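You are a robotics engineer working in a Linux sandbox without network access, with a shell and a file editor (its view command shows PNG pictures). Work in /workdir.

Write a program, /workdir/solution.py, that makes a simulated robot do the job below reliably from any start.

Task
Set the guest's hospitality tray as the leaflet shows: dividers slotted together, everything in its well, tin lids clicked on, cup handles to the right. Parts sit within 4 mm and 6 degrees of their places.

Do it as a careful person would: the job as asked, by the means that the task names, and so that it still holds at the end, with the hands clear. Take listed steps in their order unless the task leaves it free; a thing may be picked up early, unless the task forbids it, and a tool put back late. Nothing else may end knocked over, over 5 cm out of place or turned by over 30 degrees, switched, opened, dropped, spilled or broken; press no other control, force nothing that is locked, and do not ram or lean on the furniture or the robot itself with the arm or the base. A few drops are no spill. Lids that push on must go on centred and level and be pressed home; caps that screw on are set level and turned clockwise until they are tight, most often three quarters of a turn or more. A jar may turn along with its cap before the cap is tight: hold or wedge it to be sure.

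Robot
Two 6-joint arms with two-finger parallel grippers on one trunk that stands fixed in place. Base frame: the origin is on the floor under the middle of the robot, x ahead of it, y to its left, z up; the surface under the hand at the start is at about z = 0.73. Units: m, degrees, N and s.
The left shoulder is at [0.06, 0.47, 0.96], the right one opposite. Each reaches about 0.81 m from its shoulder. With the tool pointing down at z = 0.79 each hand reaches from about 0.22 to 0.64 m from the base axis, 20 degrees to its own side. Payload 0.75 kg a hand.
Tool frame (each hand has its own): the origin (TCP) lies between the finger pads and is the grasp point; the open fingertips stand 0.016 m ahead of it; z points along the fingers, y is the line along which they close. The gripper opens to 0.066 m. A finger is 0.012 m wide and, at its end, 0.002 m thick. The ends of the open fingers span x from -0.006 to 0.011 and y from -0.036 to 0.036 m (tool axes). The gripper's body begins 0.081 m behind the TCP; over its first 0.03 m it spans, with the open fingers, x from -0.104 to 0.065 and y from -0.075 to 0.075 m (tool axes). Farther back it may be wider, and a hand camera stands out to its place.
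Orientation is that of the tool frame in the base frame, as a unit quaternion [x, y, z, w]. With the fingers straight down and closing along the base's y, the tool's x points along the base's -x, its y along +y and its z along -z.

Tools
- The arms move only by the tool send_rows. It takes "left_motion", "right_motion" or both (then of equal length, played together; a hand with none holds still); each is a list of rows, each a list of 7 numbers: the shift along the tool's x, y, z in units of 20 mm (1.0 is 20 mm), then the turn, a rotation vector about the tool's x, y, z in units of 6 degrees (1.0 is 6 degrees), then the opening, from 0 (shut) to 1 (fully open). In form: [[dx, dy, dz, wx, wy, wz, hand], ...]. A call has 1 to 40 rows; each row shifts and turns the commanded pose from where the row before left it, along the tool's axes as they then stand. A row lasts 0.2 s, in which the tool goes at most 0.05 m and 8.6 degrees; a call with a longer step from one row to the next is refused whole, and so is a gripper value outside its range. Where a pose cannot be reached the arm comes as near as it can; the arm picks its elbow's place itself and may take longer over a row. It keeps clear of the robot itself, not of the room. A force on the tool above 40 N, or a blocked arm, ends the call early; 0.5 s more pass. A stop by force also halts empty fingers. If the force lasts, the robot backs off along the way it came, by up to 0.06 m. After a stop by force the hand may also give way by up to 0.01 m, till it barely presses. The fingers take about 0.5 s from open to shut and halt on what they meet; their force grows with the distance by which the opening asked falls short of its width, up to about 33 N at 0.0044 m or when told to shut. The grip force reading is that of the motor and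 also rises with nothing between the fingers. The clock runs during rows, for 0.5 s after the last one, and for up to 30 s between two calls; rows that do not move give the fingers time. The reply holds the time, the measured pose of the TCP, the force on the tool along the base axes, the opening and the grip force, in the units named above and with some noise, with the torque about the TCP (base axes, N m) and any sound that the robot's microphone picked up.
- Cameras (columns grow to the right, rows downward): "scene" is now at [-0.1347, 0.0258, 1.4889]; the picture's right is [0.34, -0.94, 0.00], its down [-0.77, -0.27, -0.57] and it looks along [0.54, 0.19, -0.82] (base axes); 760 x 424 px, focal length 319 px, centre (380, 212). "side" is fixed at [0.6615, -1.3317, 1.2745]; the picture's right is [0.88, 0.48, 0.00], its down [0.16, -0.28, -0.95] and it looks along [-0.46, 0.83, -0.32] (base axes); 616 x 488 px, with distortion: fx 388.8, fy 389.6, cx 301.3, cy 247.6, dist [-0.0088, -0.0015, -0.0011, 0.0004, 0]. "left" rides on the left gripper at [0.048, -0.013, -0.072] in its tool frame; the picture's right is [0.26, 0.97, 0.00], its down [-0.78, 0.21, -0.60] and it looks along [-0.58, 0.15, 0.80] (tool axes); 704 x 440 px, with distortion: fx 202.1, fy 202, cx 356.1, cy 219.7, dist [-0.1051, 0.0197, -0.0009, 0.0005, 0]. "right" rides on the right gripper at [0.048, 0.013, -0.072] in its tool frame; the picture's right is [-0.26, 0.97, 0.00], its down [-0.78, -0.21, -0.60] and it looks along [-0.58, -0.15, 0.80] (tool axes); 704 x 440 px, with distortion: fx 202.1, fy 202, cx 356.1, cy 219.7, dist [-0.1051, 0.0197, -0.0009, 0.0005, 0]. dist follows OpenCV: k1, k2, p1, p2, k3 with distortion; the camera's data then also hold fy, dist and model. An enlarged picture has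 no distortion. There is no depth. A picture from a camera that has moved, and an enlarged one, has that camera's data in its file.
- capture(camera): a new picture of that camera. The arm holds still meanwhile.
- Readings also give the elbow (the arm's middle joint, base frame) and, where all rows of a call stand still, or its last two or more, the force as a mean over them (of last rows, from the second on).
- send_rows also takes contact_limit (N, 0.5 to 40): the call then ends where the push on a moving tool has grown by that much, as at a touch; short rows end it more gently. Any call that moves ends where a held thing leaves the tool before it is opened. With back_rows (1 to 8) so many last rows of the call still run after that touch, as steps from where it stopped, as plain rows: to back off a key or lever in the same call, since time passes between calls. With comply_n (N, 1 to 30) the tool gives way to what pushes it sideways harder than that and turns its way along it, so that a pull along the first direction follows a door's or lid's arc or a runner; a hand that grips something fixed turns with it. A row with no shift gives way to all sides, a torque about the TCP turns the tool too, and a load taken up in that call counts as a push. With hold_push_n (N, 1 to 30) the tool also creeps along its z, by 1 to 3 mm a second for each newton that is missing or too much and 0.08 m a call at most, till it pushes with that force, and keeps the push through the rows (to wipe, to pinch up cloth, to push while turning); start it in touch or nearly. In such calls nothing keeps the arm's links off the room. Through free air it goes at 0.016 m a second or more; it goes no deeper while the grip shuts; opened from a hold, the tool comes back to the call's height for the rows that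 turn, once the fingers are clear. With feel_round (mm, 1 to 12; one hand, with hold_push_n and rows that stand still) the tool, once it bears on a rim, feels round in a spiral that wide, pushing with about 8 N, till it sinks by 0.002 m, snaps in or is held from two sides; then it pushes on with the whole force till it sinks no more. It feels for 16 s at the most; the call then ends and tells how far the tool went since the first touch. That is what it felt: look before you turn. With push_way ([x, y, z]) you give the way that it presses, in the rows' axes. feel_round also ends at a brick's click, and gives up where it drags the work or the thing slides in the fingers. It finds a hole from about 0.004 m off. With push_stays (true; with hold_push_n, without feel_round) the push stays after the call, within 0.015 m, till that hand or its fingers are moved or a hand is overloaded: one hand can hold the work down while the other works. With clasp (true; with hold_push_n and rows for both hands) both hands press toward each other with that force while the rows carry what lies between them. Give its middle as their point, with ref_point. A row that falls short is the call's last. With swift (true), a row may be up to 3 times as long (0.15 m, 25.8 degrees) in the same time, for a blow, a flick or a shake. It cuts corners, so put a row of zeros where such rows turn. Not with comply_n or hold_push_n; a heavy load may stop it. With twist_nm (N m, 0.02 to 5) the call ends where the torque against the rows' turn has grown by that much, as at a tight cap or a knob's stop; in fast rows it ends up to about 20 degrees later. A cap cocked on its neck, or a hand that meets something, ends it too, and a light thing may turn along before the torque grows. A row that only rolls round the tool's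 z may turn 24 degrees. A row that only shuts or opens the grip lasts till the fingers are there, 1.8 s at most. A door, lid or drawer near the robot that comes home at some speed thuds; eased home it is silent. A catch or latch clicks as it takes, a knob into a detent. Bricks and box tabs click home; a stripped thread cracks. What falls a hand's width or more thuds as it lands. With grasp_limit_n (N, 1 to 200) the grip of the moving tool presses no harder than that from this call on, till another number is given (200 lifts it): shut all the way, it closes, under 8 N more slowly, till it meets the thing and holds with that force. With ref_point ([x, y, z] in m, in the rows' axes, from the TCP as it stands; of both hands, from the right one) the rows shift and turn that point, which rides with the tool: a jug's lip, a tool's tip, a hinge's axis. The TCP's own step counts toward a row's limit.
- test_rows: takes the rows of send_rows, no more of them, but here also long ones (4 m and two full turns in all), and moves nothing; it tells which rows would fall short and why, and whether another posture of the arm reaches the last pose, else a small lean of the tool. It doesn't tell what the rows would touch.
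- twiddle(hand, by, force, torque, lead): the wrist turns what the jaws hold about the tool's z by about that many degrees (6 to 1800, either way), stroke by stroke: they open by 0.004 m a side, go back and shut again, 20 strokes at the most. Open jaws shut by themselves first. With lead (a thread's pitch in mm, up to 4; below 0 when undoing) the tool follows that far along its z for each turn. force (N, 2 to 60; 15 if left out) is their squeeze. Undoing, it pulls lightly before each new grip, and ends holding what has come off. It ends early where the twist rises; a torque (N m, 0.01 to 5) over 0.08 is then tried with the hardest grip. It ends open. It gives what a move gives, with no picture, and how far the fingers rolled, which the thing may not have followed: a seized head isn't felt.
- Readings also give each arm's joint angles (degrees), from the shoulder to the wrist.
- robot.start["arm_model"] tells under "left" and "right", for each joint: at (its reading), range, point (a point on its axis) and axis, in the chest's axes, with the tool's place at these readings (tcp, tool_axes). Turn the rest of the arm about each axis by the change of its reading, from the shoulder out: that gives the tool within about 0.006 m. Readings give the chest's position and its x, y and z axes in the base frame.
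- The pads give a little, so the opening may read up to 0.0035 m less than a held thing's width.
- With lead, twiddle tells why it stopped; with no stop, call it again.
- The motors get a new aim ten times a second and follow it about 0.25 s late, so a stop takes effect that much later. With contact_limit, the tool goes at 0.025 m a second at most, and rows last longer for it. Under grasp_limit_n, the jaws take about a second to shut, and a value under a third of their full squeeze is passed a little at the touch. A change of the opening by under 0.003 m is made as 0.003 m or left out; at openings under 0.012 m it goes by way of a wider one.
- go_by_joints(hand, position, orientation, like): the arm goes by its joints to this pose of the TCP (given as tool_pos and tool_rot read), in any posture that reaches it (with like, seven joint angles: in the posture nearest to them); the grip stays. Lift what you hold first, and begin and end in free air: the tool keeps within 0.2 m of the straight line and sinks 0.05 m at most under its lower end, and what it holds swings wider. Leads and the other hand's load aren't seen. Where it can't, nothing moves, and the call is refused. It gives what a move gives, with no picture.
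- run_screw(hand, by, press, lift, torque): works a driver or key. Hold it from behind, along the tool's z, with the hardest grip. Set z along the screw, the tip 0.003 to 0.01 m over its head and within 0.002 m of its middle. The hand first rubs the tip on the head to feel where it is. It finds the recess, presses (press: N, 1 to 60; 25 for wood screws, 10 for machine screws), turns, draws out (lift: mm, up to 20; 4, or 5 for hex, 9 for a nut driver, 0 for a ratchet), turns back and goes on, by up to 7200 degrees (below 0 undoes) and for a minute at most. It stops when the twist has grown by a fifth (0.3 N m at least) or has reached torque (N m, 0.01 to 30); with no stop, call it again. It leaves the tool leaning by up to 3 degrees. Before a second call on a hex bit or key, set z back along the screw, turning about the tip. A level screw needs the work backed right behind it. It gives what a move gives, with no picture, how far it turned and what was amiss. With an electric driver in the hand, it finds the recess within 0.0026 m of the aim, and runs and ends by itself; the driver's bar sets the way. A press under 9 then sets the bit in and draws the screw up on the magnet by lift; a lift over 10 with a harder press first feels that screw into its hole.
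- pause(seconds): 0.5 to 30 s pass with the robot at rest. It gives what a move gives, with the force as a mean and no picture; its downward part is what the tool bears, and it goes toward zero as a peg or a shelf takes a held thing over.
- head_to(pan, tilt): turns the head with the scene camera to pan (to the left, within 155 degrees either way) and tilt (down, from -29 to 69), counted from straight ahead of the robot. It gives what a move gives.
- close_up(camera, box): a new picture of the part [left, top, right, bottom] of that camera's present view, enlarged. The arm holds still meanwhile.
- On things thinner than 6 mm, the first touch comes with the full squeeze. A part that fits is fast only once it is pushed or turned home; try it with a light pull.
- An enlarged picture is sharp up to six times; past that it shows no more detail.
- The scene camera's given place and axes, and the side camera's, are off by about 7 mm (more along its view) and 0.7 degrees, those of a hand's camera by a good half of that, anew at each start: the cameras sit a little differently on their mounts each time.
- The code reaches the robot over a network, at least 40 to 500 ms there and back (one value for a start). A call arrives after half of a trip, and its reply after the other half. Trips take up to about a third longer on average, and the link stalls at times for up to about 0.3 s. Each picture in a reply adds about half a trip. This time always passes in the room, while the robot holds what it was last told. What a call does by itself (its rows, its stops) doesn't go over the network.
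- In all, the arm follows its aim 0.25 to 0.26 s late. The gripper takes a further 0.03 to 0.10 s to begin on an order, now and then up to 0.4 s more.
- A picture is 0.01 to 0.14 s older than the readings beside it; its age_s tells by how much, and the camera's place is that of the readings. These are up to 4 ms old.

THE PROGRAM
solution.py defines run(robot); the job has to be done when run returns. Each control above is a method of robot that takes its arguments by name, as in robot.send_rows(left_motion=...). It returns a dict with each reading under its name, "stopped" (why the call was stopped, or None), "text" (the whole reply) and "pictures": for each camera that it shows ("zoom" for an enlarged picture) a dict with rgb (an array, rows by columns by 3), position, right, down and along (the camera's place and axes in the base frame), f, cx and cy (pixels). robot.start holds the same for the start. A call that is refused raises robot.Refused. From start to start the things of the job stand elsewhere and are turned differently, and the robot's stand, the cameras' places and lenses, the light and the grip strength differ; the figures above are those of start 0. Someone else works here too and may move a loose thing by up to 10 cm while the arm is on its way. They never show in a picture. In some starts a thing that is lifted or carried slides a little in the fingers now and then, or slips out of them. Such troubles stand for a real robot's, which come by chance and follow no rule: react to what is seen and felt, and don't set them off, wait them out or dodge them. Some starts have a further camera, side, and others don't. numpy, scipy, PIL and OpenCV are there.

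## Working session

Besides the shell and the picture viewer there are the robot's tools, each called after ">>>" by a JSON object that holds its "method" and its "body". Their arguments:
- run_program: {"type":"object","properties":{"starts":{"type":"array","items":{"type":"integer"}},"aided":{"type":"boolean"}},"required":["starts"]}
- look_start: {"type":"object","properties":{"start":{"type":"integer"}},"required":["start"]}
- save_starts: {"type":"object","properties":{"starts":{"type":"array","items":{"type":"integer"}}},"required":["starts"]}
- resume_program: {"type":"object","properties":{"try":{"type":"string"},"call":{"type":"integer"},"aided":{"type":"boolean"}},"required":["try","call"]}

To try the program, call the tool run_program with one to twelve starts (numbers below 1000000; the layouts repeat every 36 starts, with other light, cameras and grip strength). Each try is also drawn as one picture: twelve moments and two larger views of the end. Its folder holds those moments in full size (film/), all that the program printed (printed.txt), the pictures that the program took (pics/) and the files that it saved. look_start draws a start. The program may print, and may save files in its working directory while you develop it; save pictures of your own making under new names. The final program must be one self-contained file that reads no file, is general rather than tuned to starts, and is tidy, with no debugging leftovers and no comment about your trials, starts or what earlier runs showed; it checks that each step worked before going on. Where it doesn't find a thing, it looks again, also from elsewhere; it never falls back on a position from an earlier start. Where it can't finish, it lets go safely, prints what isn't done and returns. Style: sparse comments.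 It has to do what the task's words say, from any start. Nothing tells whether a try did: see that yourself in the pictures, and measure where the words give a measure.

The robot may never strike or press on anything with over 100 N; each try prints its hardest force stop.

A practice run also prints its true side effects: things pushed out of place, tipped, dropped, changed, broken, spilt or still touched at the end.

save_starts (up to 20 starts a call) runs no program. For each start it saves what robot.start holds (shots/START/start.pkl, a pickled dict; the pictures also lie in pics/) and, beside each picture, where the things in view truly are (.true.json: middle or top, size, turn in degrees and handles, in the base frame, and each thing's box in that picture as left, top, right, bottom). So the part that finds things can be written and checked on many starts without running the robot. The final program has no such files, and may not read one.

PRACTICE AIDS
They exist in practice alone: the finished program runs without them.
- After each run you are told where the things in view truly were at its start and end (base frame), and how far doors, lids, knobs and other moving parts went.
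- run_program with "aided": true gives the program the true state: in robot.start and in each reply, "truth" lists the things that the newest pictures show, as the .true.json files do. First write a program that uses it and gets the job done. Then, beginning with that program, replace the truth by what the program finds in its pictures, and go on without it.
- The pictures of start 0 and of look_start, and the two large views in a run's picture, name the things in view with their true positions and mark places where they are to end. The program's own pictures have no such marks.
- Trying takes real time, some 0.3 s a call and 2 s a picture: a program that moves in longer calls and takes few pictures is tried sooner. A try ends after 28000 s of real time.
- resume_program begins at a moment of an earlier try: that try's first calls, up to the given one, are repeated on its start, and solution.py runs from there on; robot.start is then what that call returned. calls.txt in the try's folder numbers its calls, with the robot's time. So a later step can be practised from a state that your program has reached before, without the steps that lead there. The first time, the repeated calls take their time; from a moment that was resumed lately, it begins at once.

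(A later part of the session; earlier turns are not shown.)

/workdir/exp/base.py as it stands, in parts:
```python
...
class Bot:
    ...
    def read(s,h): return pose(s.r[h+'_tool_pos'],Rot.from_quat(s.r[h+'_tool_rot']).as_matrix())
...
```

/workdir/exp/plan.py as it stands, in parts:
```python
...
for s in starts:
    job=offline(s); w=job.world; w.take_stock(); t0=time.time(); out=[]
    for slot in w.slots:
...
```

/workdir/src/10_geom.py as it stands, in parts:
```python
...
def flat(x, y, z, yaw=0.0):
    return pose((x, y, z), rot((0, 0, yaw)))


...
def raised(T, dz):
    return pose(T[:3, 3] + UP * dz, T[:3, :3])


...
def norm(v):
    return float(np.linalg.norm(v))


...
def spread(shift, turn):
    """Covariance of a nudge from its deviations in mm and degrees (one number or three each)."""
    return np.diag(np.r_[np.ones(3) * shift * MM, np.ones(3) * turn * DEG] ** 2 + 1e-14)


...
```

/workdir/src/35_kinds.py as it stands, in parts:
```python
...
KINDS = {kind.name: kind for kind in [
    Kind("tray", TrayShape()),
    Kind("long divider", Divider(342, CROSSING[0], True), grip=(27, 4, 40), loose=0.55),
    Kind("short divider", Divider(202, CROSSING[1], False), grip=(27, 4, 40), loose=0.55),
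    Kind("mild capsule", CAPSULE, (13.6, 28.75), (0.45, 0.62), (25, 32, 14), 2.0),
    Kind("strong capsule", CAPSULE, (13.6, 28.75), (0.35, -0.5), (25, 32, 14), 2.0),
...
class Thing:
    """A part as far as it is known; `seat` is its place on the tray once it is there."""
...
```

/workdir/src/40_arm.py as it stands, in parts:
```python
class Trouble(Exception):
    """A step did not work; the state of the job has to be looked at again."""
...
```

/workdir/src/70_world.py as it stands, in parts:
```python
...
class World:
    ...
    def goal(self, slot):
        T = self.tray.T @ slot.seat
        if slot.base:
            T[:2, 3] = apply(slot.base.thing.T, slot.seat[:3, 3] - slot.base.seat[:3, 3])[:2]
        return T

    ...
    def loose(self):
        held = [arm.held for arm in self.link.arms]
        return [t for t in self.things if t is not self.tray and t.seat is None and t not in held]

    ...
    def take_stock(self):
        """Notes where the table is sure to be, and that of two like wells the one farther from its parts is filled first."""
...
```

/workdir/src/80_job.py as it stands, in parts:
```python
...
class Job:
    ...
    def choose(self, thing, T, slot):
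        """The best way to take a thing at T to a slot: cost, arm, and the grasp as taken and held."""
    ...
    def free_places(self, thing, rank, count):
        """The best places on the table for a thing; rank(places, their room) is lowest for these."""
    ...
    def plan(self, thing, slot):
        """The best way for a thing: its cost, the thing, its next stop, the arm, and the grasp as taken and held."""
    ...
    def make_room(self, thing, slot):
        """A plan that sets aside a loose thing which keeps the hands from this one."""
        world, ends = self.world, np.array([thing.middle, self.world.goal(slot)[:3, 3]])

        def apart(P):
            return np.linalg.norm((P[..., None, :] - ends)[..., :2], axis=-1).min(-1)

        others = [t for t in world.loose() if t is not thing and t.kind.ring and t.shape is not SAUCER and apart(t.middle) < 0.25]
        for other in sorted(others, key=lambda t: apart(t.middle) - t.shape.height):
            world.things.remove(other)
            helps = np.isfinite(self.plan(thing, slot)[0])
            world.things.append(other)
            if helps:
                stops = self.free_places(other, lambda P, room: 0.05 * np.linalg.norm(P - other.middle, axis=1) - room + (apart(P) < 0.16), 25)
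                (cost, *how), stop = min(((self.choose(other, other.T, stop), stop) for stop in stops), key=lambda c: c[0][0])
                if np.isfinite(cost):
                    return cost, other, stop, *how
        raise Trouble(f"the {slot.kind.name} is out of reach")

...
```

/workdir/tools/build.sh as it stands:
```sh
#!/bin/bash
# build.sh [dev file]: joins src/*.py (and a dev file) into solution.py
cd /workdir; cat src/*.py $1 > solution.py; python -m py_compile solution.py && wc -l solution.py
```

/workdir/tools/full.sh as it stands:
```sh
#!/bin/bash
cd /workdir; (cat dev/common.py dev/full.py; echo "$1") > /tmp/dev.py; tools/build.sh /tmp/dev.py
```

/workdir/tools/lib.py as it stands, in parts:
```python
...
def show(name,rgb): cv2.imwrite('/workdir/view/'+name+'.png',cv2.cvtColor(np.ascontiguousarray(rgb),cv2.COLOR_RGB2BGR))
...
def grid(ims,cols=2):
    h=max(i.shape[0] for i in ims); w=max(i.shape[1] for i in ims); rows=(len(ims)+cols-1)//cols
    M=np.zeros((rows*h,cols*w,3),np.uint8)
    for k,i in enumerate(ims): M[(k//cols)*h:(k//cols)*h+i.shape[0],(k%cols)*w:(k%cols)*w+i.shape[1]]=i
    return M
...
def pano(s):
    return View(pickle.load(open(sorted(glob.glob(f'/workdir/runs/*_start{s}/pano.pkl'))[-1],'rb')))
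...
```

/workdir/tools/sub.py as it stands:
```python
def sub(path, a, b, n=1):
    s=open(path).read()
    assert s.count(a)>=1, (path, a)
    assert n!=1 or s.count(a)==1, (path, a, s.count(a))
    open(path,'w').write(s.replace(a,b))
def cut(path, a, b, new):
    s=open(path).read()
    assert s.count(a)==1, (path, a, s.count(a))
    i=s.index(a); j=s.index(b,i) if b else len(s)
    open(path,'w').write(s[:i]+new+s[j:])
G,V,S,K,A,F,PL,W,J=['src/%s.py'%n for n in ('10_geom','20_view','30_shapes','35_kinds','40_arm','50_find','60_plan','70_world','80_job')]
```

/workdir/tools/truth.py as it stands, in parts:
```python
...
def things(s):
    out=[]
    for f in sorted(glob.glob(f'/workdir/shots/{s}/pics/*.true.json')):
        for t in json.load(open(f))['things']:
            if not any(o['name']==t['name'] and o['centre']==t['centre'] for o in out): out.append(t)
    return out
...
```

>>> {"method": "run_program", "body": {"starts": [26,27,28,30,31,32,33,34,35]}}

```text
start 26: the program ran to its end; ended at 29 s after 22 calls; force stops 0; side effects: none; picture: runs/033_start26/film.png
truly, at the start (base frame, m): hospitality tray middle [0.41, 0.019, 0.743], turned -91.0 degrees; long divider middle [0.572, 0.091, 0.751], turned -89.0 degrees; short divider middle [0.426, -0.22, 0.751], turned -4.0 degrees; strong coffee capsule middle [0.295, -0.274, 0.744], turned 118.0 degrees; strong coffee capsule middle [0.702, -0.375, 0.744], turned -33.0 degrees; mild coffee capsule middle [0.394, -0.419, 0.744], turned 128.0 degrees; mild coffee capsule middle [0.335, -0.332, 0.744], turned -10.0 degrees; milk portion middle [0.332, -0.407, 0.743], turned -101.0 degrees; milk portion middle [0.293, -0.464, 0.743], turned -85.0 degrees; green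 tea tin middle [0.607, -0.332, 0.76], turned -87.0 degrees; breakfast tea tin middle [0.586, -0.26, 0.76], turned -89.0 degrees; sugar bowl middle [0.578, 0.445, 0.753], turned -146.0 degrees; sugar bowl lid middle [0.49, 0.445, 0.744], turned -84.0 degrees; saucer middle [0.359, 0.324, 0.74], turned -98.0 degrees; coffee cup middle [0.493, 0.265, 0.758], turned 0.0 degrees; saucer middle [0.344, 0.483, 0.74], turned -63.0 degrees
truly, at the end (base frame, m): hospitality tray middle [0.41, 0.019, 0.743], turned -91.0 degrees; long divider middle [0.572, 0.091, 0.751], turned -89.0 degrees; short divider middle [0.426, -0.22, 0.751], turned -4.0 degrees; strong coffee capsule middle [0.295, -0.274, 0.744], turned 118.0 degrees; strong coffee capsule middle [0.702, -0.375, 0.744], turned -33.0 degrees; mild coffee capsule middle [0.394, -0.419, 0.744], turned 128.0 degrees; mild coffee capsule middle [0.335, -0.332, 0.744], turned -10.0 degrees; milk portion middle [0.332, -0.407, 0.743], turned -101.0 degrees; milk portion middle [0.293, -0.464, 0.743], turned -85.0 degrees; green tea tin middle [0.607, -0.332, 0.76], turned -87.0 degrees; breakfast tea tin middle [0.586, -0.26, 0.76], turned -89.0 degrees; sugar bowl middle [0.578, 0.445, 0.753], turned -146.0 degrees; sugar bowl lid middle [0.49, 0.445, 0.744], turned -84.0 degrees; saucer middle [0.359, 0.324, 0.74], turned -98.0 degrees; coffee cup middle [0.493, 0.265, 0.758], turned 0.0 degrees; saucer middle [0.344, 0.483, 0.74], turned -63.0 degrees

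start 27: the program ran to its end; ended at 26 s after 22 calls; force stops 0; side effects: none; picture: runs/033_start27/film.png
truly, at the start (base frame, m): hospitality tray middle [0.427, 0.014, 0.743], turned -87.0 degrees; long divider middle [0.593, -0.022, 0.751], turned -89.0 degrees; short divider middle [0.415, -0.21, 0.751], turned -2.0 degrees; strong coffee capsule middle [0.364, -0.371, 0.744], turned 156.0 degrees; strong coffee capsule middle [0.381, -0.452, 0.744], turned 82.0 degrees; mild coffee capsule middle [0.65, -0.385, 0.744], turned -12.0 degrees; mild coffee capsule middle [0.283, -0.279, 0.744], turned 161.0 degrees; milk portion middle [0.435, -0.456, 0.743], turned -111.0 degrees; milk portion middle [0.494, -0.47, 0.743], turned -90.0 degrees; green tea tin middle [0.539, -0.356, 0.76], turned -7.0 degrees; breakfast tea tin middle [0.575, -0.276, 0.76], turned -138.0 degrees; sugar bowl middle [0.696, 0.411, 0.753], turned 63.0 degrees; sugar bowl lid middle [0.517, 0.498, 0.744], turned 5.0 degrees; saucer middle [0.354, 0.328, 0.74], turned -92.0 degrees; coffee cup middle [0.5, 0.256, 0.758], turned -12.0 degrees; saucer middle [0.331, 0.464, 0.74], turned -165.0 degrees
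truly, at the end (base frame, m): hospitality tray middle [0.427, 0.014, 0.743], turned -87.0 degrees; long divider middle [0.593, -0.022, 0.751], turned -89.0 degrees; short divider middle [0.415, -0.21, 0.751], turned -2.0 degrees; strong coffee capsule middle [0.364, -0.371, 0.744], turned 156.0 degrees; strong coffee capsule middle [0.381, -0.452, 0.744], turned 82.0 degrees; mild coffee capsule middle [0.65, -0.385, 0.744], turned -12.0 degrees; mild coffee capsule middle [0.283, -0.279, 0.744], turned 161.0 degrees; milk portion middle [0.435, -0.456, 0.743], turned -111.0 degrees; milk portion middle [0.494, -0.47, 0.743], turned -90.0 degrees; green tea tin middle [0.539, -0.356, 0.76], turned -7.0 degrees; breakfast tea tin middle [0.575, -0.276, 0.76], turned -138.0 degrees; sugar bowl middle [0.696, 0.411, 0.753], turned 63.0 degrees; sugar bowl lid middle [0.517, 0.498, 0.744], turned 5.0 degrees; saucer middle [0.354, 0.328, 0.74], turned -92.0 degrees; coffee cup middle [0.5, 0.256, 0.758], turned -12.0 degrees; saucer middle [0.331, 0.464, 0.74], turned -165.0 degrees

start 28: the program ran to its end; ended at 30 s after 23 calls; force stops 0; side effects: none; picture: runs/033_start28/film.png
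truly, at the start (base frame, m): hospitality tray middle [0.402, 0.011, 0.743], turned -92.0 degrees; long divider middle [0.59, 0.004, 0.751], turned -96.0 degrees; short divider middle [0.368, -0.209, 0.751], turned -2.0 degrees; strong coffee capsule middle [0.296, -0.275, 0.744], turned -80.0 degrees; strong coffee capsule middle [0.507, -0.453, 0.744], turned -68.0 degrees; mild coffee capsule middle [0.335, -0.392, 0.744], turned 11.0 degrees; mild coffee capsule middle [0.645, -0.227, 0.744], turned -19.0 degrees; milk portion middle [0.541, -0.224, 0.743], turned -33.0 degrees; milk portion middle [0.388, -0.283, 0.743], turned -29.0 degrees; green tea tin middle [0.553, -0.382, 0.76], turned -93.0 degrees; breakfast tea tin middle [0.547, -0.294, 0.76], turned 18.0 degrees; sugar bowl middle [0.676, 0.425, 0.753], turned 164.0 degrees; sugar bowl lid middle [0.44, 0.494, 0.744], turned -95.0 degrees; saucer middle [0.348, 0.287, 0.74], turned -82.0 degrees; coffee cup middle [0.487, 0.259, 0.758], turned 0.0 degrees; saucer middle [0.324, 0.444, 0.74], turned 101.0 degrees
truly, at the end (base frame, m): hospitality tray middle [0.402, 0.011, 0.743], turned -92.0 degrees; long divider middle [0.59, 0.004, 0.751], turned -96.0 degrees; short divider middle [0.368, -0.209, 0.751], turned -2.0 degrees; strong coffee capsule middle [0.296, -0.275, 0.744], turned -80.0 degrees; strong coffee capsule middle [0.507, -0.453, 0.744], turned -68.0 degrees; mild coffee capsule middle [0.335, -0.392, 0.744], turned 11.0 degrees; mild coffee capsule middle [0.645, -0.227, 0.744], turned -19.0 degrees; milk portion middle [0.541, -0.224, 0.743], turned -33.0 degrees; milk portion middle [0.388, -0.283, 0.743], turned -29.0 degrees; green tea tin middle [0.553, -0.382,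 0.76], turned -93.0 degrees; breakfast tea tin middle [0.547, -0.294, 0.76], turned 18.0 degrees; sugar bowl middle [0.676, 0.425, 0.753], turned 164.0 degrees; sugar bowl lid middle [0.44, 0.494, 0.744], turned -95.0 degrees; saucer middle [0.348, 0.287, 0.74], turned -82.0 degrees; coffee cup middle [0.487, 0.259, 0.758], turned 0.0 degrees; saucer middle [0.324, 0.444, 0.74], turned 101.0 degrees

start 30: the program ran to its end; ended at 23 s after 23 calls; force stops 0; side effects: none; picture: runs/033_start30/film.png
truly, at the start (base frame, m): hospitality tray middle [0.433, -0.089, 0.743], turned -88.0 degrees; long divider middle [0.594, -0.12, 0.751], turned -88.0 degrees; short divider middle [0.413, -0.307, 0.751], turned 0.0 degrees; strong coffee capsule middle [0.527, -0.548, 0.744], turned -174.0 degrees; strong coffee capsule middle [0.293, -0.422, 0.744], turned -112.0 degrees; mild coffee capsule middle [0.28, -0.519, 0.744], turned 158.0 degrees; mild coffee capsule middle [0.426, -0.501, 0.744], turned -101.0 degrees; milk portion middle [0.581, -0.355, 0.743], turned 56.0 degrees; milk portion middle [0.343, -0.521, 0.743], turned -7.0 degrees; green tea tin middle [0.683, -0.478, 0.76], turned -175.0 degrees; breakfast tea tin middle [0.666, -0.321, 0.76], turned 98.0 degrees; sugar bowl middle [0.664, 0.347, 0.753], turned -54.0 degrees; sugar bowl lid middle [0.479, 0.41, 0.744], turned -5.0 degrees; saucer middle [0.345, 0.226, 0.74], turned 157.0 degrees; coffee cup middle [0.483, 0.162, 0.758], turned 10.0 degrees; saucer middle [0.322, 0.378, 0.74], turned -88.0 degrees
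truly, at the end (base frame, m): hospitality tray middle [0.433, -0.089, 0.743], turned -88.0 degrees; long divider middle [0.594, -0.12, 0.751], turned -88.0 degrees; short divider middle [0.413, -0.307, 0.751], turned 0.0 degrees; strong coffee capsule middle [0.527, -0.548, 0.744], turned -174.0 degrees; strong coffee capsule middle [0.293, -0.422, 0.744], turned -112.0 degrees; mild coffee capsule middle [0.28, -0.519, 0.744], turned 158.0 degrees; mild coffee capsule middle [0.426, -0.501, 0.744], turned -101.0 degrees; milk portion middle [0.581, -0.355, 0.743], turned 56.0 degrees; milk portion middle [0.343, -0.521, 0.743], turned -7.0 degrees; green tea tin middle [0.683, -0.478, 0.76], turned -175.0 degrees; breakfast tea tin middle [0.666, -0.321, 0.76], turned 98.0 degrees; sugar bowl middle [0.664, 0.347, 0.753], turned -54.0 degrees; sugar bowl lid middle [0.479, 0.41, 0.744], turned -5.0 degrees; saucer middle [0.345, 0.226, 0.74], turned 157.0 degrees; coffee cup middle [0.483, 0.162, 0.758], turned 10.0 degrees; saucer middle [0.322, 0.378, 0.74], turned -88.0 degrees

start 31: the program ran to its end; ended at 29 s after 23 calls; force stops 0; side effects: none; picture: runs/033_start31/film.png
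truly, at the start (base frame, m): hospitality tray middle [0.415, -0.078, 0.743], turned -91.0 degrees; long divider middle [0.59, 0.044, 0.751], turned -90.0 degrees; short divider middle [0.432, -0.302, 0.751], turned 6.0 degrees; strong coffee capsule middle [0.335, -0.566, 0.744], turned -174.0 degrees; strong coffee capsule middle [0.705, -0.378, 0.744], turned -19.0 degrees; mild coffee capsule middle [0.393, -0.538, 0.744], turned 0.0 degrees; mild coffee capsule middle [0.277, -0.355, 0.744], turned 0.0 degrees; milk portion middle [0.536, -0.538, 0.743], turned 132.0 degrees; milk portion middle [0.519, -0.39, 0.743], turned 158.0 degrees; green tea tin middle [0.553, -0.459, 0.76], turned -120.0 degrees; breakfast tea tin middle [0.584, -0.311, 0.76], turned -90.0 degrees; sugar bowl middle [0.477, 0.437, 0.753], turned 111.0 degrees; sugar bowl lid middle [0.478, 0.345, 0.744], turned 122.0 degrees; saucer middle [0.361, 0.203, 0.74], turned -97.0 degrees; coffee cup middle [0.483, 0.162, 0.758], turned 10.0 degrees; saucer middle [0.327, 0.379, 0.74], turned 43.0 degrees
truly, at the end (base frame, m): hospitality tray middle [0.415, -0.078, 0.743], turned -91.0 degrees; long divider middle [0.59, 0.044, 0.751], turned -90.0 degrees; short divider middle [0.432, -0.302, 0.751], turned 6.0 degrees; strong coffee capsule middle [0.335, -0.566, 0.744], turned -174.0 degrees; strong coffee capsule middle [0.705, -0.378, 0.744], turned -19.0 degrees; mild coffee capsule middle [0.393, -0.538, 0.744], turned 0.0 degrees; mild coffee capsule middle [0.277, -0.355, 0.744], turned 0.0 degrees; milk portion middle [0.536, -0.538, 0.743], turned 132.0 degrees; milk portion middle [0.519, -0.39, 0.743], turned 158.0 degrees; green tea tin middle [0.553, -0.459, 0.76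], turned -120.0 degrees; breakfast tea tin middle [0.584, -0.311, 0.76], turned -90.0 degrees; sugar bowl middle [0.477, 0.437, 0.753], turned 111.0 degrees; sugar bowl lid middle [0.478, 0.345, 0.744], turned 122.0 degrees; saucer middle [0.361, 0.203, 0.74], turned -97.0 degrees; coffee cup middle [0.483, 0.162, 0.758], turned 10.0 degrees; saucer middle [0.327, 0.379, 0.74], turned 43.0 degrees

start 32: the program ran to its end; ended at 20 s after 21 calls; force stops 0; side effects: none; picture: runs/033_start32/film.png
truly, at the start (base frame, m): hospitality tray middle [0.468, 0.009, 0.743], turned -89.0 degrees; long divider middle [0.617, 0.03, 0.751], turned -92.0 degrees; short divider middle [0.468, -0.211, 0.751], turned 1.0 degrees; strong coffee capsule middle [0.326, -0.228, 0.744], turned 140.0 degrees; strong coffee capsule middle [0.383, -0.477, 0.744], turned 58.0 degrees; mild coffee capsule middle [0.386, -0.271, 0.744], turned -88.0 degrees; mild coffee capsule middle [0.464, -0.345, 0.744], turned 113.0 degrees; milk portion middle [0.391, -0.422, 0.743], turned 86.0 degrees; milk portion middle [0.741, -0.298, 0.743], turned -37.0 degrees; green tea tin middle [0.636, -0.415, 0.76], turned 81.0 degrees; breakfast tea tin middle [0.656, -0.208, 0.76], turned 126.0 degrees; sugar bowl middle [0.686, 0.359, 0.753], turned 100.0 degrees; sugar bowl lid middle [0.554, 0.495, 0.744], turned 126.0 degrees; saucer middle [0.392, 0.295, 0.74], turned -87.0 degrees; coffee cup middle [0.522, 0.256, 0.758], turned 2.0 degrees; saucer middle [0.378, 0.441, 0.74], turned -159.0 degrees
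truly, at the end (base frame, m): hospitality tray middle [0.468, 0.009, 0.743], turned -89.0 degrees; long divider middle [0.617, 0.03, 0.751], turned -92.0 degrees; short divider middle [0.468, -0.211, 0.751], turned 1.0 degrees; strong coffee capsule middle [0.326, -0.228, 0.744], turned 140.0 degrees; strong coffee capsule middle [0.383, -0.477, 0.744], turned 58.0 degrees; mild coffee capsule middle [0.386, -0.271, 0.744], turned -88.0 degrees; mild coffee capsule middle [0.464, -0.345, 0.744], turned 113.0 degrees; milk portion middle [0.391, -0.422, 0.743], turned 86.0 degrees; milk portion middle [0.741, -0.298, 0.743], turned -37.0 degrees; green tea tin middle [0.636, -0.415, 0.76], turned 81.0 degrees; breakfast tea tin middle [0.656, -0.208, 0.76], turned 126.0 degrees; sugar bowl middle [0.686, 0.359, 0.753], turned 100.0 degrees; sugar bowl lid middle [0.554, 0.495, 0.744], turned 126.0 degrees; saucer middle [0.392, 0.295, 0.74], turned -87.0 degrees; coffee cup middle [0.522, 0.256, 0.758], turned 2.0 degrees; saucer middle [0.378, 0.441, 0.74], turned -159.0 degrees

start 33: the program ran to its end; ended at 26 s after 23 calls; force stops 0; side effects: none; picture: runs/033_start33/film.png
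truly, at the start (base frame, m): hospitality tray middle [0.414, 0.069, 0.743], turned -90.0 degrees; long divider middle [0.558, 0.125, 0.751], turned -90.0 degrees; short divider middle [0.464, -0.149, 0.751], turned 5.0 degrees; strong coffee capsule middle [0.339, -0.267, 0.744], turned 127.0 degrees; strong coffee capsule middle [0.463, -0.396, 0.744], turned 43.0 degrees; mild coffee capsule middle [0.317, -0.346, 0.744], turned 148.0 degrees; mild coffee capsule middle [0.7, -0.367, 0.744], turned -152.0 degrees; milk portion middle [0.398, -0.372, 0.743], turned -49.0 degrees; milk portion middle [0.303, -0.206, 0.743], turned 63.0 degrees; green tea tin middle [0.563, -0.31, 0.76], turned -99.0 degrees; breakfast tea tin middle [0.654, -0.213, 0.76], turned -69.0 degrees; sugar bowl middle [0.593, 0.561, 0.753], turned 26.0 degrees; sugar bowl lid middle [0.475, 0.498, 0.744], turned -73.0 degrees; saucer middle [0.333, 0.33, 0.74], turned -93.0 degrees; coffee cup middle [0.474, 0.314, 0.758], turned 4.0 degrees; saucer middle [0.35, 0.501, 0.74], turned -26.0 degrees
truly, at the end (base frame, m): hospitality tray middle [0.414, 0.069, 0.743], turned -90.0 degrees; long divider middle [0.558, 0.125, 0.751], turned -90.0 degrees; short divider middle [0.464, -0.149, 0.751], turned 5.0 degrees; strong coffee capsule middle [0.339, -0.267, 0.744], turned 127.0 degrees; strong coffee capsule middle [0.463, -0.396, 0.744], turned 43.0 degrees; mild coffee capsule middle [0.317, -0.346, 0.744], turned 148.0 degrees; mild coffee capsule middle [0.7, -0.367, 0.744], turned -152.0 degrees; milk portion middle [0.398, -0.372, 0.743], turned -49.0 degrees; milk portion middle [0.303, -0.206, 0.743], turned 63.0 degrees; green tea tin middle [0.563, -0.31, 0.76],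 turned -99.0 degrees; breakfast tea tin middle [0.654, -0.213, 0.76], turned -69.0 degrees; sugar bowl middle [0.593, 0.561, 0.753], turned 26.0 degrees; sugar bowl lid middle [0.475, 0.498, 0.744], turned -73.0 degrees; saucer middle [0.333, 0.33, 0.74], turned -93.0 degrees; coffee cup middle [0.474, 0.314, 0.758], turned 4.0 degrees; saucer middle [0.35, 0.501, 0.74], turned -26.0 degrees

start 34: the program ran to its end; ended at 25 s after 21 calls; force stops 0; side effects: none; picture: runs/033_start34/film.png
truly, at the start (base frame, m): hospitality tray middle [0.463, 0.075, 0.743], turned -90.0 degrees; long divider middle [0.633, 0.075, 0.751], turned -90.0 degrees; short divider middle [0.419, -0.149, 0.751], turned 0.0 degrees; strong coffee capsule middle [0.392, -0.219, 0.744], turned -105.0 degrees; strong coffee capsule middle [0.61, -0.18, 0.744], turned 30.0 degrees; mild coffee capsule middle [0.334, -0.228, 0.744], turned 96.0 degrees; mild coffee capsule middle [0.331, -0.419, 0.744], turned 68.0 degrees; milk portion middle [0.47, -0.387, 0.743], turned -24.0 degrees; milk portion middle [0.406, -0.404, 0.743], turned -18.0 degrees; green tea tin middle [0.714, -0.276, 0.76], turned -57.0 degrees; breakfast tea tin middle [0.607, -0.26, 0.76], turned -132.0 degrees; sugar bowl middle [0.726, 0.513, 0.753], turned 24.0 degrees; sugar bowl lid middle [0.505, 0.506, 0.744], turned 90.0 degrees; saucer middle [0.386, 0.348, 0.74], turned 165.0 degrees; coffee cup middle [0.521, 0.315, 0.758], turned -4.0 degrees; saucer middle [0.393, 0.516, 0.74], turned 163.0 degrees
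truly, at the end (base frame, m): hospitality tray middle [0.463, 0.075, 0.743], turned -90.0 degrees; long divider middle [0.633, 0.075, 0.751], turned -90.0 degrees; short divider middle [0.419, -0.149, 0.751], turned 0.0 degrees; strong coffee capsule middle [0.392, -0.219, 0.744], turned -105.0 degrees; strong coffee capsule middle [0.61, -0.18, 0.744], turned 30.0 degrees; mild coffee capsule middle [0.334, -0.228, 0.744], turned 96.0 degrees; mild coffee capsule middle [0.331, -0.419, 0.744], turned 68.0 degrees; milk portion middle [0.47, -0.387, 0.743], turned -24.0 degrees; milk portion middle [0.406, -0.404, 0.743], turned -18.0 degrees; green tea tin middle [0.714, -0.276, 0.76], turned -57.0 degrees; breakfast tea tin middle [0.607, -0.26, 0.76], turned -132.0 degrees; sugar bowl middle [0.726, 0.513, 0.753], turned 24.0 degrees; sugar bowl lid middle [0.505, 0.506, 0.744], turned 90.0 degrees; saucer middle [0.386, 0.348, 0.74], turned 165.0 degrees; coffee cup middle [0.521, 0.315, 0.758], turned -4.0 degrees; saucer middle [0.393, 0.516, 0.74], turned 163.0 degrees

start 35: the program ran to its end; ended at 22 s after 22 calls; force stops 0; side effects: none; picture: runs/033_start35/film.png
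truly, at the start (base frame, m): hospitality tray middle [0.458, 0.02, 0.743], turned -93.0 degrees; long divider middle [0.625, 0.02, 0.751], turned -88.0 degrees; short divider middle [0.445, -0.21, 0.751], turned -1.0 degrees; strong coffee capsule middle [0.324, -0.363, 0.744], turned 59.0 degrees; strong coffee capsule middle [0.717, -0.345, 0.744], turned 149.0 degrees; mild coffee capsule middle [0.614, -0.332, 0.744], turned 19.0 degrees; mild coffee capsule middle [0.395, -0.333, 0.744], turned -17.0 degrees; milk portion middle [0.347, -0.449, 0.743], turned -11.0 degrees; milk portion middle [0.407, -0.275, 0.743], turned 109.0 degrees; green tea tin middle [0.676, -0.428, 0.76], turned 149.0 degrees; breakfast tea tin middle [0.623, -0.235, 0.76], turned -85.0 degrees; sugar bowl middle [0.703, 0.414, 0.753], turned -143.0 degrees; sugar bowl lid middle [0.56, 0.495, 0.744], turned 35.0 degrees; saucer middle [0.4, 0.304, 0.74], turned -90.0 degrees; coffee cup middle [0.532, 0.257, 0.758], turned 10.0 degrees; saucer middle [0.407, 0.455, 0.74], turned 102.0 degrees
truly, at the end (base frame, m): hospitality tray middle [0.458, 0.02, 0.743], turned -93.0 degrees; long divider middle [0.625, 0.02, 0.751], turned -88.0 degrees; short divider middle [0.445, -0.21, 0.751], turned -1.0 degrees; strong coffee capsule middle [0.324, -0.363, 0.744], turned 59.0 degrees; strong coffee capsule middle [0.717, -0.345, 0.744], turned 149.0 degrees; mild coffee capsule middle [0.614, -0.332, 0.744], turned 19.0 degrees; mild coffee capsule middle [0.395, -0.333, 0.744], turned -17.0 degrees; milk portion middle [0.347, -0.449, 0.743], turned -11.0 degrees; milk portion middle [0.407, -0.275, 0.743], turned 109.0 degrees; green tea tin middle [0.676, -0.428, 0.76],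 turned 149.0 degrees; breakfast tea tin middle [0.623, -0.235, 0.76], turned -85.0 degrees; sugar bowl middle [0.703, 0.414, 0.753], turned -143.0 degrees; sugar bowl lid middle [0.56, 0.495, 0.744], turned 35.0 degrees; saucer middle [0.4, 0.304, 0.74], turned -90.0 degrees; coffee cup middle [0.532, 0.257, 0.758], turned 10.0 degrees; saucer middle [0.407, 0.455, 0.74], turned 102.0 degrees
```

```bash
cd /workdir && cat runs/03[23]_start*/out.txt | grep -v HANDLE | sort | uniq -c; grep -l "MISSING \['" runs/03[23]_start*/out.txt; (python exp/plan.py 6 9 11 12 15 17 18 19 20 23 24 > /tmp/p1.txt &  python exp/plan.py 25 26 27 28 30 31 32 33 34 35 > /tmp/p2.txt; wait); cat /tmp/p1.txt /tmp/p2.txt
```

```text
      3     grip c1 w 65.9 f 0.0
      3     grip c1 w 65.9 f 0.1
      7     grip c1 w 66.0 f 0.0
      3     grip c1 w 66.0 f 0.1
      1     grip c1 w 66.0 f 0.2
      2     grip c1 w 66.1 f 0.0
      2     grip c1 w 66.1 f 0.1
      1     grip c7 w 66.0 f 0.1
      3     grip c8 w 65.9 f 0.1
      5     grip c8 w 66.0 f 0.0
      3     grip c8 w 66.0 f 0.1
      3     grip c8 w 66.1 f 0.0
      1     grip c8 w 66.1 f 0.2
      2     grip c9 w 65.9 f 0.0
      1     grip c9 w 65.9 f 0.1
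      1     grip c9 w 66.0 f 0.0
      1     grip c9 w 66.0 f 0.1
      1     straight c11 err [ 0.07  0.1   0.2   0.11 -0.11 -0.03] F [-7.2 -3.3 -5.1] w 66.0
      1     straight c11 err [ 0.24  0.33 -0.1   0.21 -0.11 -0.  ] F [ 0.9  0.8 -4.8] w 66.0
      1     straight c11 err [ 0.58  0.42 -0.27 -0.05  0.04  0.  ] F [ 0.7  0.1 -5. ] w 66.0
      1     straight c12 err [ 0.   -0.01  0.08  0.04 -0.09  0.11] F [-1.2 -0.7 -5.2] w 66.1
      1     straight c12 err [ 0.02  0.47 -1.3  -0.07  0.27  0.05] F [-0.2 -1.  -6. ] w 66.1
      1     straight c12 err [ 0.08 -0.01 -0.53  0.15 -0.09 -0.01] F [-7.3 -9.2 -6.2] w 66.0
      1     straight c12 err [ 0.2   0.2  -0.9   0.    0.   -0.01] F [-9.8 -5.5 -6.9] w 66.0
      1     straight c12 err [ 0.2   0.29 -0.41  0.01 -0.    0.  ] F [-8.1 -5.5 -6.6] w 65.9
      1     straight c12 err [ 0.24  0.04 -1.   -0.02  0.02 -0.07] F [-6.8 -8.5 -5.6] w 66.0
      1     straight c12 err [ 0.61  0.31 -0.    0.09 -0.14 -0.01] F [ 1.2  1.  -4.3] w 66.1
      1     straight c12 err [-0.32 -0.3   0.38  0.04  0.03 -0.02] F [-0.7 -0.4 -4.9] w 65.9
      1     straight c12 err [-0.5  -0.   -0.91 -0.12 -0.01  0.  ] F [-4.6 -3.9 -5.1] w 65.9
      1     straight c13 err [ 0.15  0.63  0.3  -0.11 -0.08  0.13] F [ 0.1 -0.5 -5.7] w 66.0
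      1     straight c13 err [ 0.21  0.78 -0.44  0.12 -0.11  0.1 ] F [-6.5 -6.4 -4.7] w 65.9
      1     straight c13 err [ 0.28  0.11 -0.3   0.2  -0.1  -0.02] F [-6.5 -9.2 -4.9] w 65.9
      1     straight c13 err [ 0.56  0.35  0.68  0.14 -0.22  0.01] F [-0.6 -1.1 -5.3] w 65.9
      1     straight c13 err [ 0.86 -1.   -0.86  0.07  0.11 -0.02] F [-10.1  -4.4  -6. ] w 66.0
      1     straight c13 err [-0.    0.08 -1.17 -0.08  0.04  0.01] F [-6.1 -8.4 -6.3] w 66.0
      1     straight c13 err [-0.08  0.24 -0.78  0.05 -0.08  0.01] F [-7.1 -5.1 -5.4] w 66.1
      1     straight c13 err [-0.22  0.01  0.5  -0.11 -0.03 -0.01] F [-5.3 -5.  -5.3] w 66.0
      1     straight c14 err [ 0.41 -0.32 -0.84 -0.14  0.1  -0.09] F [-8.2 -9.5 -4.5] w 66.0
      1     straight c4 err [ 0.2  -0.1  -0.09 -0.09 -0.15 -0.  ] F [-0.7  0.  -4.5] w 66.1
      1     straight c4 err [-0.4  -0.   -0.11  0.16  0.22  0.01] F [-0.5  0.4 -5.1] w 66.0
      1     straight c5 err [ 0.06  0.02 -1.26 -0.02  0.02  0.02] F [-6.6  7.7 -6.4] w 65.9
      1     straight c5 err [ 0.17 -0.06 -0.84 -0.07 -0.05  0.  ] F [-10.6  14.4  -8. ] w 66.1
      1     straight c5 err [ 0.18 -0.77 -0.99 -0.01 -0.12 -0.03] F [-5.6 10.  -6.9] w 65.9
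      1     straight c5 err [ 0.2  -0.24 -0.31  0.05  0.07  0.02] F [-7.  13.1 -7.4] w 66.0
      1     straight c5 err [ 0.29  0.21 -0.64  0.04  0.12 -0.07] F [-8.5 13.1 -7.1] w 65.9
      1     straight c5 err [ 0.39 -0.88 -1.39 -0.08 -0.01 -0.01] F [-7.2  9.3 -5.9] w 65.9
      1     straight c5 err [ 0.48  0.01  1.31  0.01 -0.14 -0.  ] F [ 0.3 -0.2 -4.1] w 66.0
      1     straight c5 err [-0.    0.1  -0.63  0.19  0.12  0.01] F [-7.1 10.3 -7.2] w 66.0
      1     straight c5 err [-0.04 -0.7   0.59 -0.16 -0.18 -0.14] F [-0.7  1.1 -4.7] w 66.0
      1     straight c5 err [-0.05 -0.45  1.51 -0.08 -0.11 -0.03] F [-0.6 -0.4 -4.5] w 66.0
      1     straight c5 err [-0.09 -0.44 -2.2   0.13  0.15  0.15] F [-7.  13.  -7.8] w 66.0
      1     straight c5 err [-0.12 -0.29 -1.2  -0.09 -0.13 -0.03] F [-7.1 10.5 -7.4] w 66.0
      1     straight c5 err [-0.21 -0.22 -0.34 -0.   -0.09  0.03] F [-7.7  8.7 -4.9] w 66.1
      1     straight c5 err [-0.21 -0.84 -0.62  0.21  0.08  0.04] F [-6.2  9.7 -5.9] w 66.0
      1     straight c5 err [-2.26  3.15 -0.99 -0.05 -0.04 -0.  ] F [-9.7 14.3 -8.9] w 66.1
      1     straight c6 err [ 0.39 -0.43  0.1  -0.09 -0.13 -0.01] F [-7.3 11.2 -3.6] w 65.9
      1     straight c6 err [-0.09 -0.48 -0.91 -0.09  0.27 -0.02] F [-6.9  7.6 -5.2] w 66.0
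      1     straight c6 err [-0.35 -0.41 -0.71  0.01  0.15 -0.07] F [-6.   8.  -5.4] w 65.9
      1     straight c6 err [-11.84  22.28  -2.32   0.01   0.16  -0.1 ] F [  6.5 -15.3   6.6] w 66.0
      1    travel c13 right [ 259.8 -699.9 1030. ] err [ 1.37  0.14 -0.51 -0.11 -0.11  0.13]
      1    travel c13 right [ 260.1 -700.  1030. ] err [ 0.99  0.42  0.41  0.08 -0.14  0.27]
      1    travel c13 right [ 260.1 -700.  1030.2] err [ 1.13  0.03 -0.47  0.28  0.19  0.25]
      1    travel c14 right [ 259.9 -700.  1030. ] err [ 1.58  0.83  1.2  -0.12 -0.15  0.02]
      1    travel c14 right [ 259.9 -700.1 1030. ] err [ 0.25  0.31  0.17 -0.19 -0.16  0.39]
      1    travel c14 right [ 259.9 -700.1 1030.1] err [ 0.49 -0.12 -0.1  -0.06 -0.08  0.25]
      1    travel c14 right [ 260.  -699.9 1030. ] err [ 0.59  0.09  0.28 -0.3  -0.03  0.2 ]
      1    travel c14 right [ 260.  -699.9 1030. ] err [ 1.4   0.63 -0.32 -0.11 -0.33  0.15]
      1    travel c14 right [ 260.  -700.  1030.1] err [ 1.12 -0.39 -0.2   0.07 -0.02  0.26]
      1    travel c14 right [ 260.  -700.1 1030. ] err [ 0.61  0.37 -0.1   0.04 -0.34  0.13]
      1    travel c14 right [ 260.2 -699.9 1029.8] err [ 0.51  0.08 -0.03 -0.26 -0.18 -0.08]
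      1    travel c14 right [ 260.2 -700.  1030.3] err [ 1.65  0.67  0.72 -0.06 -0.15  0.05]
      1    travel c15 right [ 259.8 -700.1 1030. ] err [ 0.05 -0.13 -0.49  0.09  0.08  0.28]
      1    travel c15 right [ 259.9 -700.  1030. ] err [ 0.39  0.7   0.36  0.06 -0.19 -0.08]
      1    travel c15 right [ 260.  -700.  1029.9] err [ 0.78 -0.05  0.79 -0.36 -0.39  0.05]
      1    travel c15 right [ 260. -700. 1030.] err [ 0.22  0.83  0.1  -0.16 -0.05  0.22]
      1    travel c15 right [ 260.1 -699.9 1030.1] err [ 1.01  0.1   1.53 -0.52 -0.27  0.33]
      1    travel c15 right [ 260.1 -700.  1030. ] err [ 1.4   0.58  0.41 -0.22  0.07  0.3 ]
      1    travel c15 right [ 260.1 -700.  1030.1] err [ 1.34  0.66  1.   -0.24 -0.15  0.03]
      1    travel c15 right [ 260.3 -700.  1029.9] err [ 0.64 -0.08  0.28 -0.01  0.09  0.15]
      1    travel c16 right [ 260.1 -700.1 1030. ] err [ 0.25 -0.47  0.28 -0.11 -0.16  0.09]
      1    travel c6 left [ 260.1  700.  1030.2] err [ 1.01 -0.72  0.3   0.19 -0.21 -0.35]
      1    travel c7 left [ 259.8  699.9 1030. ] err [ 0.38  0.09  0.51 -0.02  0.16 -0.25]
      1    travel c7 left [ 259.8  700.1 1030. ] err [ 0.79 -0.78  0.61  0.22 -0.16 -0.31]
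      1    travel c7 left [ 259.9  699.9 1030. ] err [ 1.46 -0.1  -0.06  0.13 -0.13 -0.09]
      1    travel c7 left [ 259.9  699.9 1030.1] err [-0.05  0.11  0.64  0.09 -0.16 -0.2 ]
      1    travel c7 left [ 259.9  700.  1030. ] err [ 0.05 -0.03  0.7  -0.04  0.08  0.06]
      1    travel c7 left [ 260.   699.9 1030. ] err [ 0.67 -0.4   0.5  -0.03 -0.24 -0.29]
      1    travel c7 left [ 260.   700.  1030.1] err [ 0.18 -0.23  0.48  0.23 -0.08 -0.24]
      1    travel c7 left [ 260.   700.1 1030. ] err [ 0.5   0.69 -0.03 -0.06  0.08 -0.13]
      1    travel c7 left [ 260.   700.1 1030. ] err [ 1.25 -0.38  0.48  0.11 -0.03 -0.27]
      1    travel c7 left [ 260.1  700.  1030. ] err [ 0.4  -0.19  0.59  0.27 -0.19 -0.08]
      1    travel c7 left [ 260.1  700.  1030. ] err [ 0.56  0.    0.91  0.36 -0.16 -0.  ]
      1    travel c7 left [ 260.1  700.  1030.1] err [ 0.21 -0.19  0.39  0.32 -0.02 -0.31]
      1    travel c7 left [ 260.1  700.1 1030.1] err [ 0.7  -0.38  0.82  0.28 -0.13 -0.19]
      1    travel c7 left [ 260.2  700.  1030.3] err [ 0.83  0.02  0.23  0.08  0.1  -0.36]
      1    travel c7 left [ 260.2  700.1 1029.8] err [ 0.8   0.41  0.91  0.07 -0.2  -0.18]
      1    travel c8 left [ 259.9  700.  1030. ] err [ 0.88 -0.56 -0.18  0.08  0.05 -0.18]
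      1    travel c8 left [ 260.   700.  1029.9] err [-0.28  0.22  0.59  0.31 -0.13  0.07]
      1    travel c8 left [ 260.  700. 1030.] err [ 0.81 -0.43  0.21  0.22 -0.16 -0.12]
      1    travel c8 left [ 260.1  699.9 1030. ] err [ 0.68 -0.6   0.69  0.16 -0.22 -0.41]
      1    travel c8 left [ 260.3  700.  1029.9] err [ 1.41 -0.31 -0.29 -0.19 -0.08 -0.22]
      1 MISSING ['sugar bowl'] ['leaflet', 'long divider', 'short divider']
     20 MISSING [] ['leaflet', 'long divider', 'short divider']
runs/033_start27/out.txt
6 sugar bowl:4l* sugar lid:5l* (10s)
9 sugar bowl:5l* (8s)
11  (7s)
12  (6s)
15  (7s)
17 sugar bowl:4l* sugar lid:5l* (8s)
18 [red tin [ 624. -222.]->[ 580. -180.] 0] milk:6r* green lid:11r (8s)
19  (6s)
20 sugar bowl:5l* sugar lid:6l* (7s)
23 long divider:14r sugar bowl:7l* sugar lid:6l* (6s)
24  (7s)
25 sugar bowl:5l* sugar lid:6l* (8s)
26  (7s)
Traceback (most recent call last):
  File "/workdir/exp/plan.py", line 10, in <module>
    cost,t,target,*how=job.plan(t,slot)
                       ~~~~~~~~^^^^^^^^
  File "/workdir/src/80_job.py", line 161, in plan
    cost, *how = self.choose(thing, thing.T, slot)
                 ~~~~~~~~~~~^^^^^^^^^^^^^^^^^^^^^^
  File "/workdir/src/80_job.py", line 128, in choose
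    costs = picks[rows].min(1) + self.put_costs(arm, thing, grasps.keep[rows], slot).min(1)
                                 ~~~~~~~~~~~~~~^^^^^^^^^^^^^^^^^^^^^^^^^^^^^^^^^^^^^
  File "/workdir/src/80_job.py", line 115, in put_costs
    poses = self.world.goal(slot) @ turns(thing.kind)[None] @ keeps[:, None]
            ~~~~~~~~~~~~~~~^^^^^^
  File "/workdir/src/70_world.py", line 52, in goal
    T[:2, 3] = apply(slot.base.thing.T, slot.seat[:3, 3] - slot.base.seat[:3, 3])[:2]
                     ^^^^^^^^^^^^^^^^^
AttributeError: 'NoneType' object has no attribute 'T'
```

```bash
cd /workdir && python - <<'E'
exec(open('tools/sub.py').read())
cut(J,'''            world.things.remove(other)
            helps''','''        raise Trouble(f"the {slot.kind.name} is out of reach")''','''            if helps(other, raised(other.T, -1)):
                for stop in self.free_places(other, lambda P, room: 0.05 * np.linalg.norm(P - other.middle, axis=1) - room + (apart(P) < 0.16), 40):
                    cost, *how = self.choose(other, other.T, stop)
                    if cost < 12 and helps(other, world.goal(stop)):
                        return cost, other, stop, *how
''')
sub(J,'''        others = [t for t in world.loose() if t is not thing''','''        def helps(other, T):
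            place, other.T = other.T, T
            cost, other.T = self.plan(thing, slot)[0], place
            return np.isfinite(cost)

        others = [t for t in world.loose() if t is not thing''')
sub('exp/plan.py','w.take_stock();','''w.take_stock(); w.things+=[Thing(KINDS['sugar bowl'],flat(.696,.411,.73),spread(1,1))]*(s==27);''')
E
(python exp/plan.py 18 27 28 29 30 > /tmp/p1.txt &  python exp/plan.py  31 32 33 34 35 > /tmp/p2.txt; wait); cat /tmp/p1.txt /tmp/p2.txt; python - <<'E'
exec(open('tools/lib.py').read())
show('a',grid([pano(27).rgb[::2,::2],pano(18).rgb[::2,::2]],1))
E
```

```text
18 [red tin [ 624. -222.]->[ 580. -360.] 0] milk:6r* green lid:11r (7s)
27 sugar bowl:5l* (7s)
28 sugar bowl:9l (6s)
29 milk:9r milk:9l [bottle [615. 394.]->[490. 570.] 0] green lid:10r (7s)
30 sugar bowl:5l* sugar lid:5l* (8s)
31 sugar bowl:4l* sugar lid:5l* (8s)
32 long divider:15r sugar bowl:6l* sugar lid:6l* (6s)
33  (6s)
34 long divider:14l milk:6r* green lid:11r (7s)
35 long divider:20l sugar bowl:5l* (6s)
```

View /workdir/view/a.png

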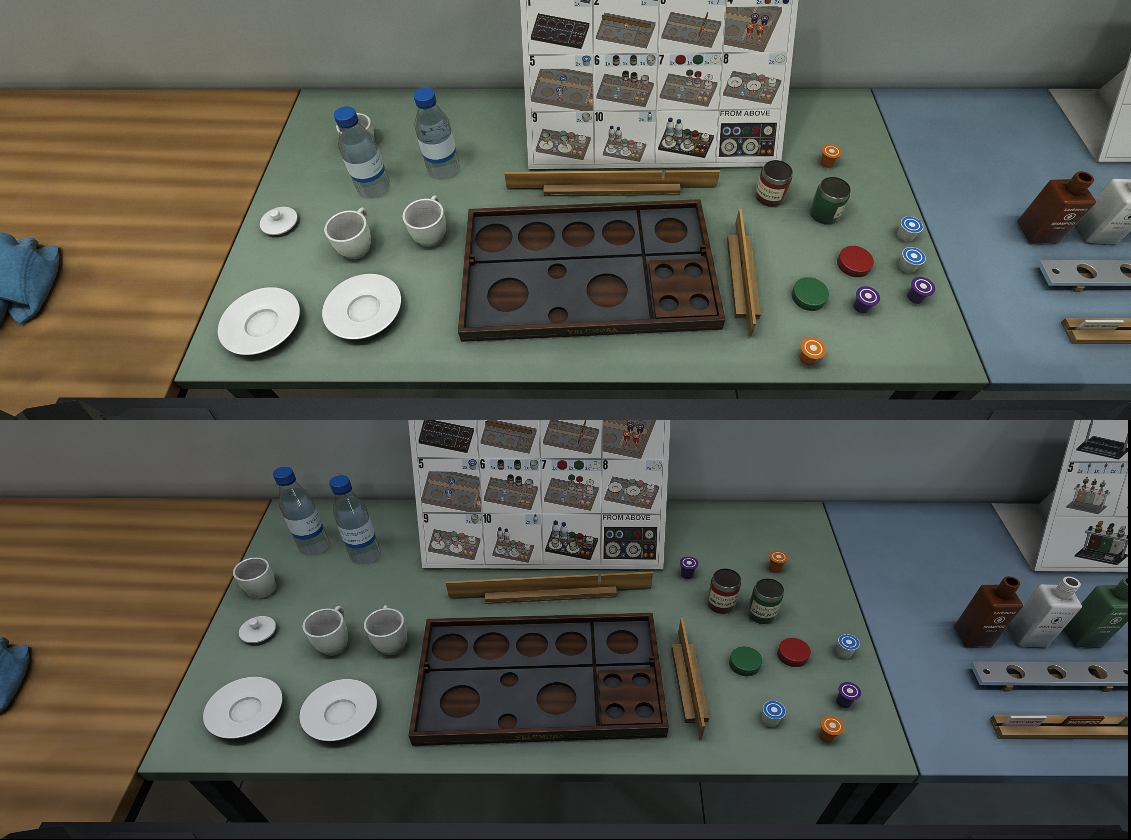

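```bash
cd /workdir && tools/full.sh
```

```text
2336 solution.py
```

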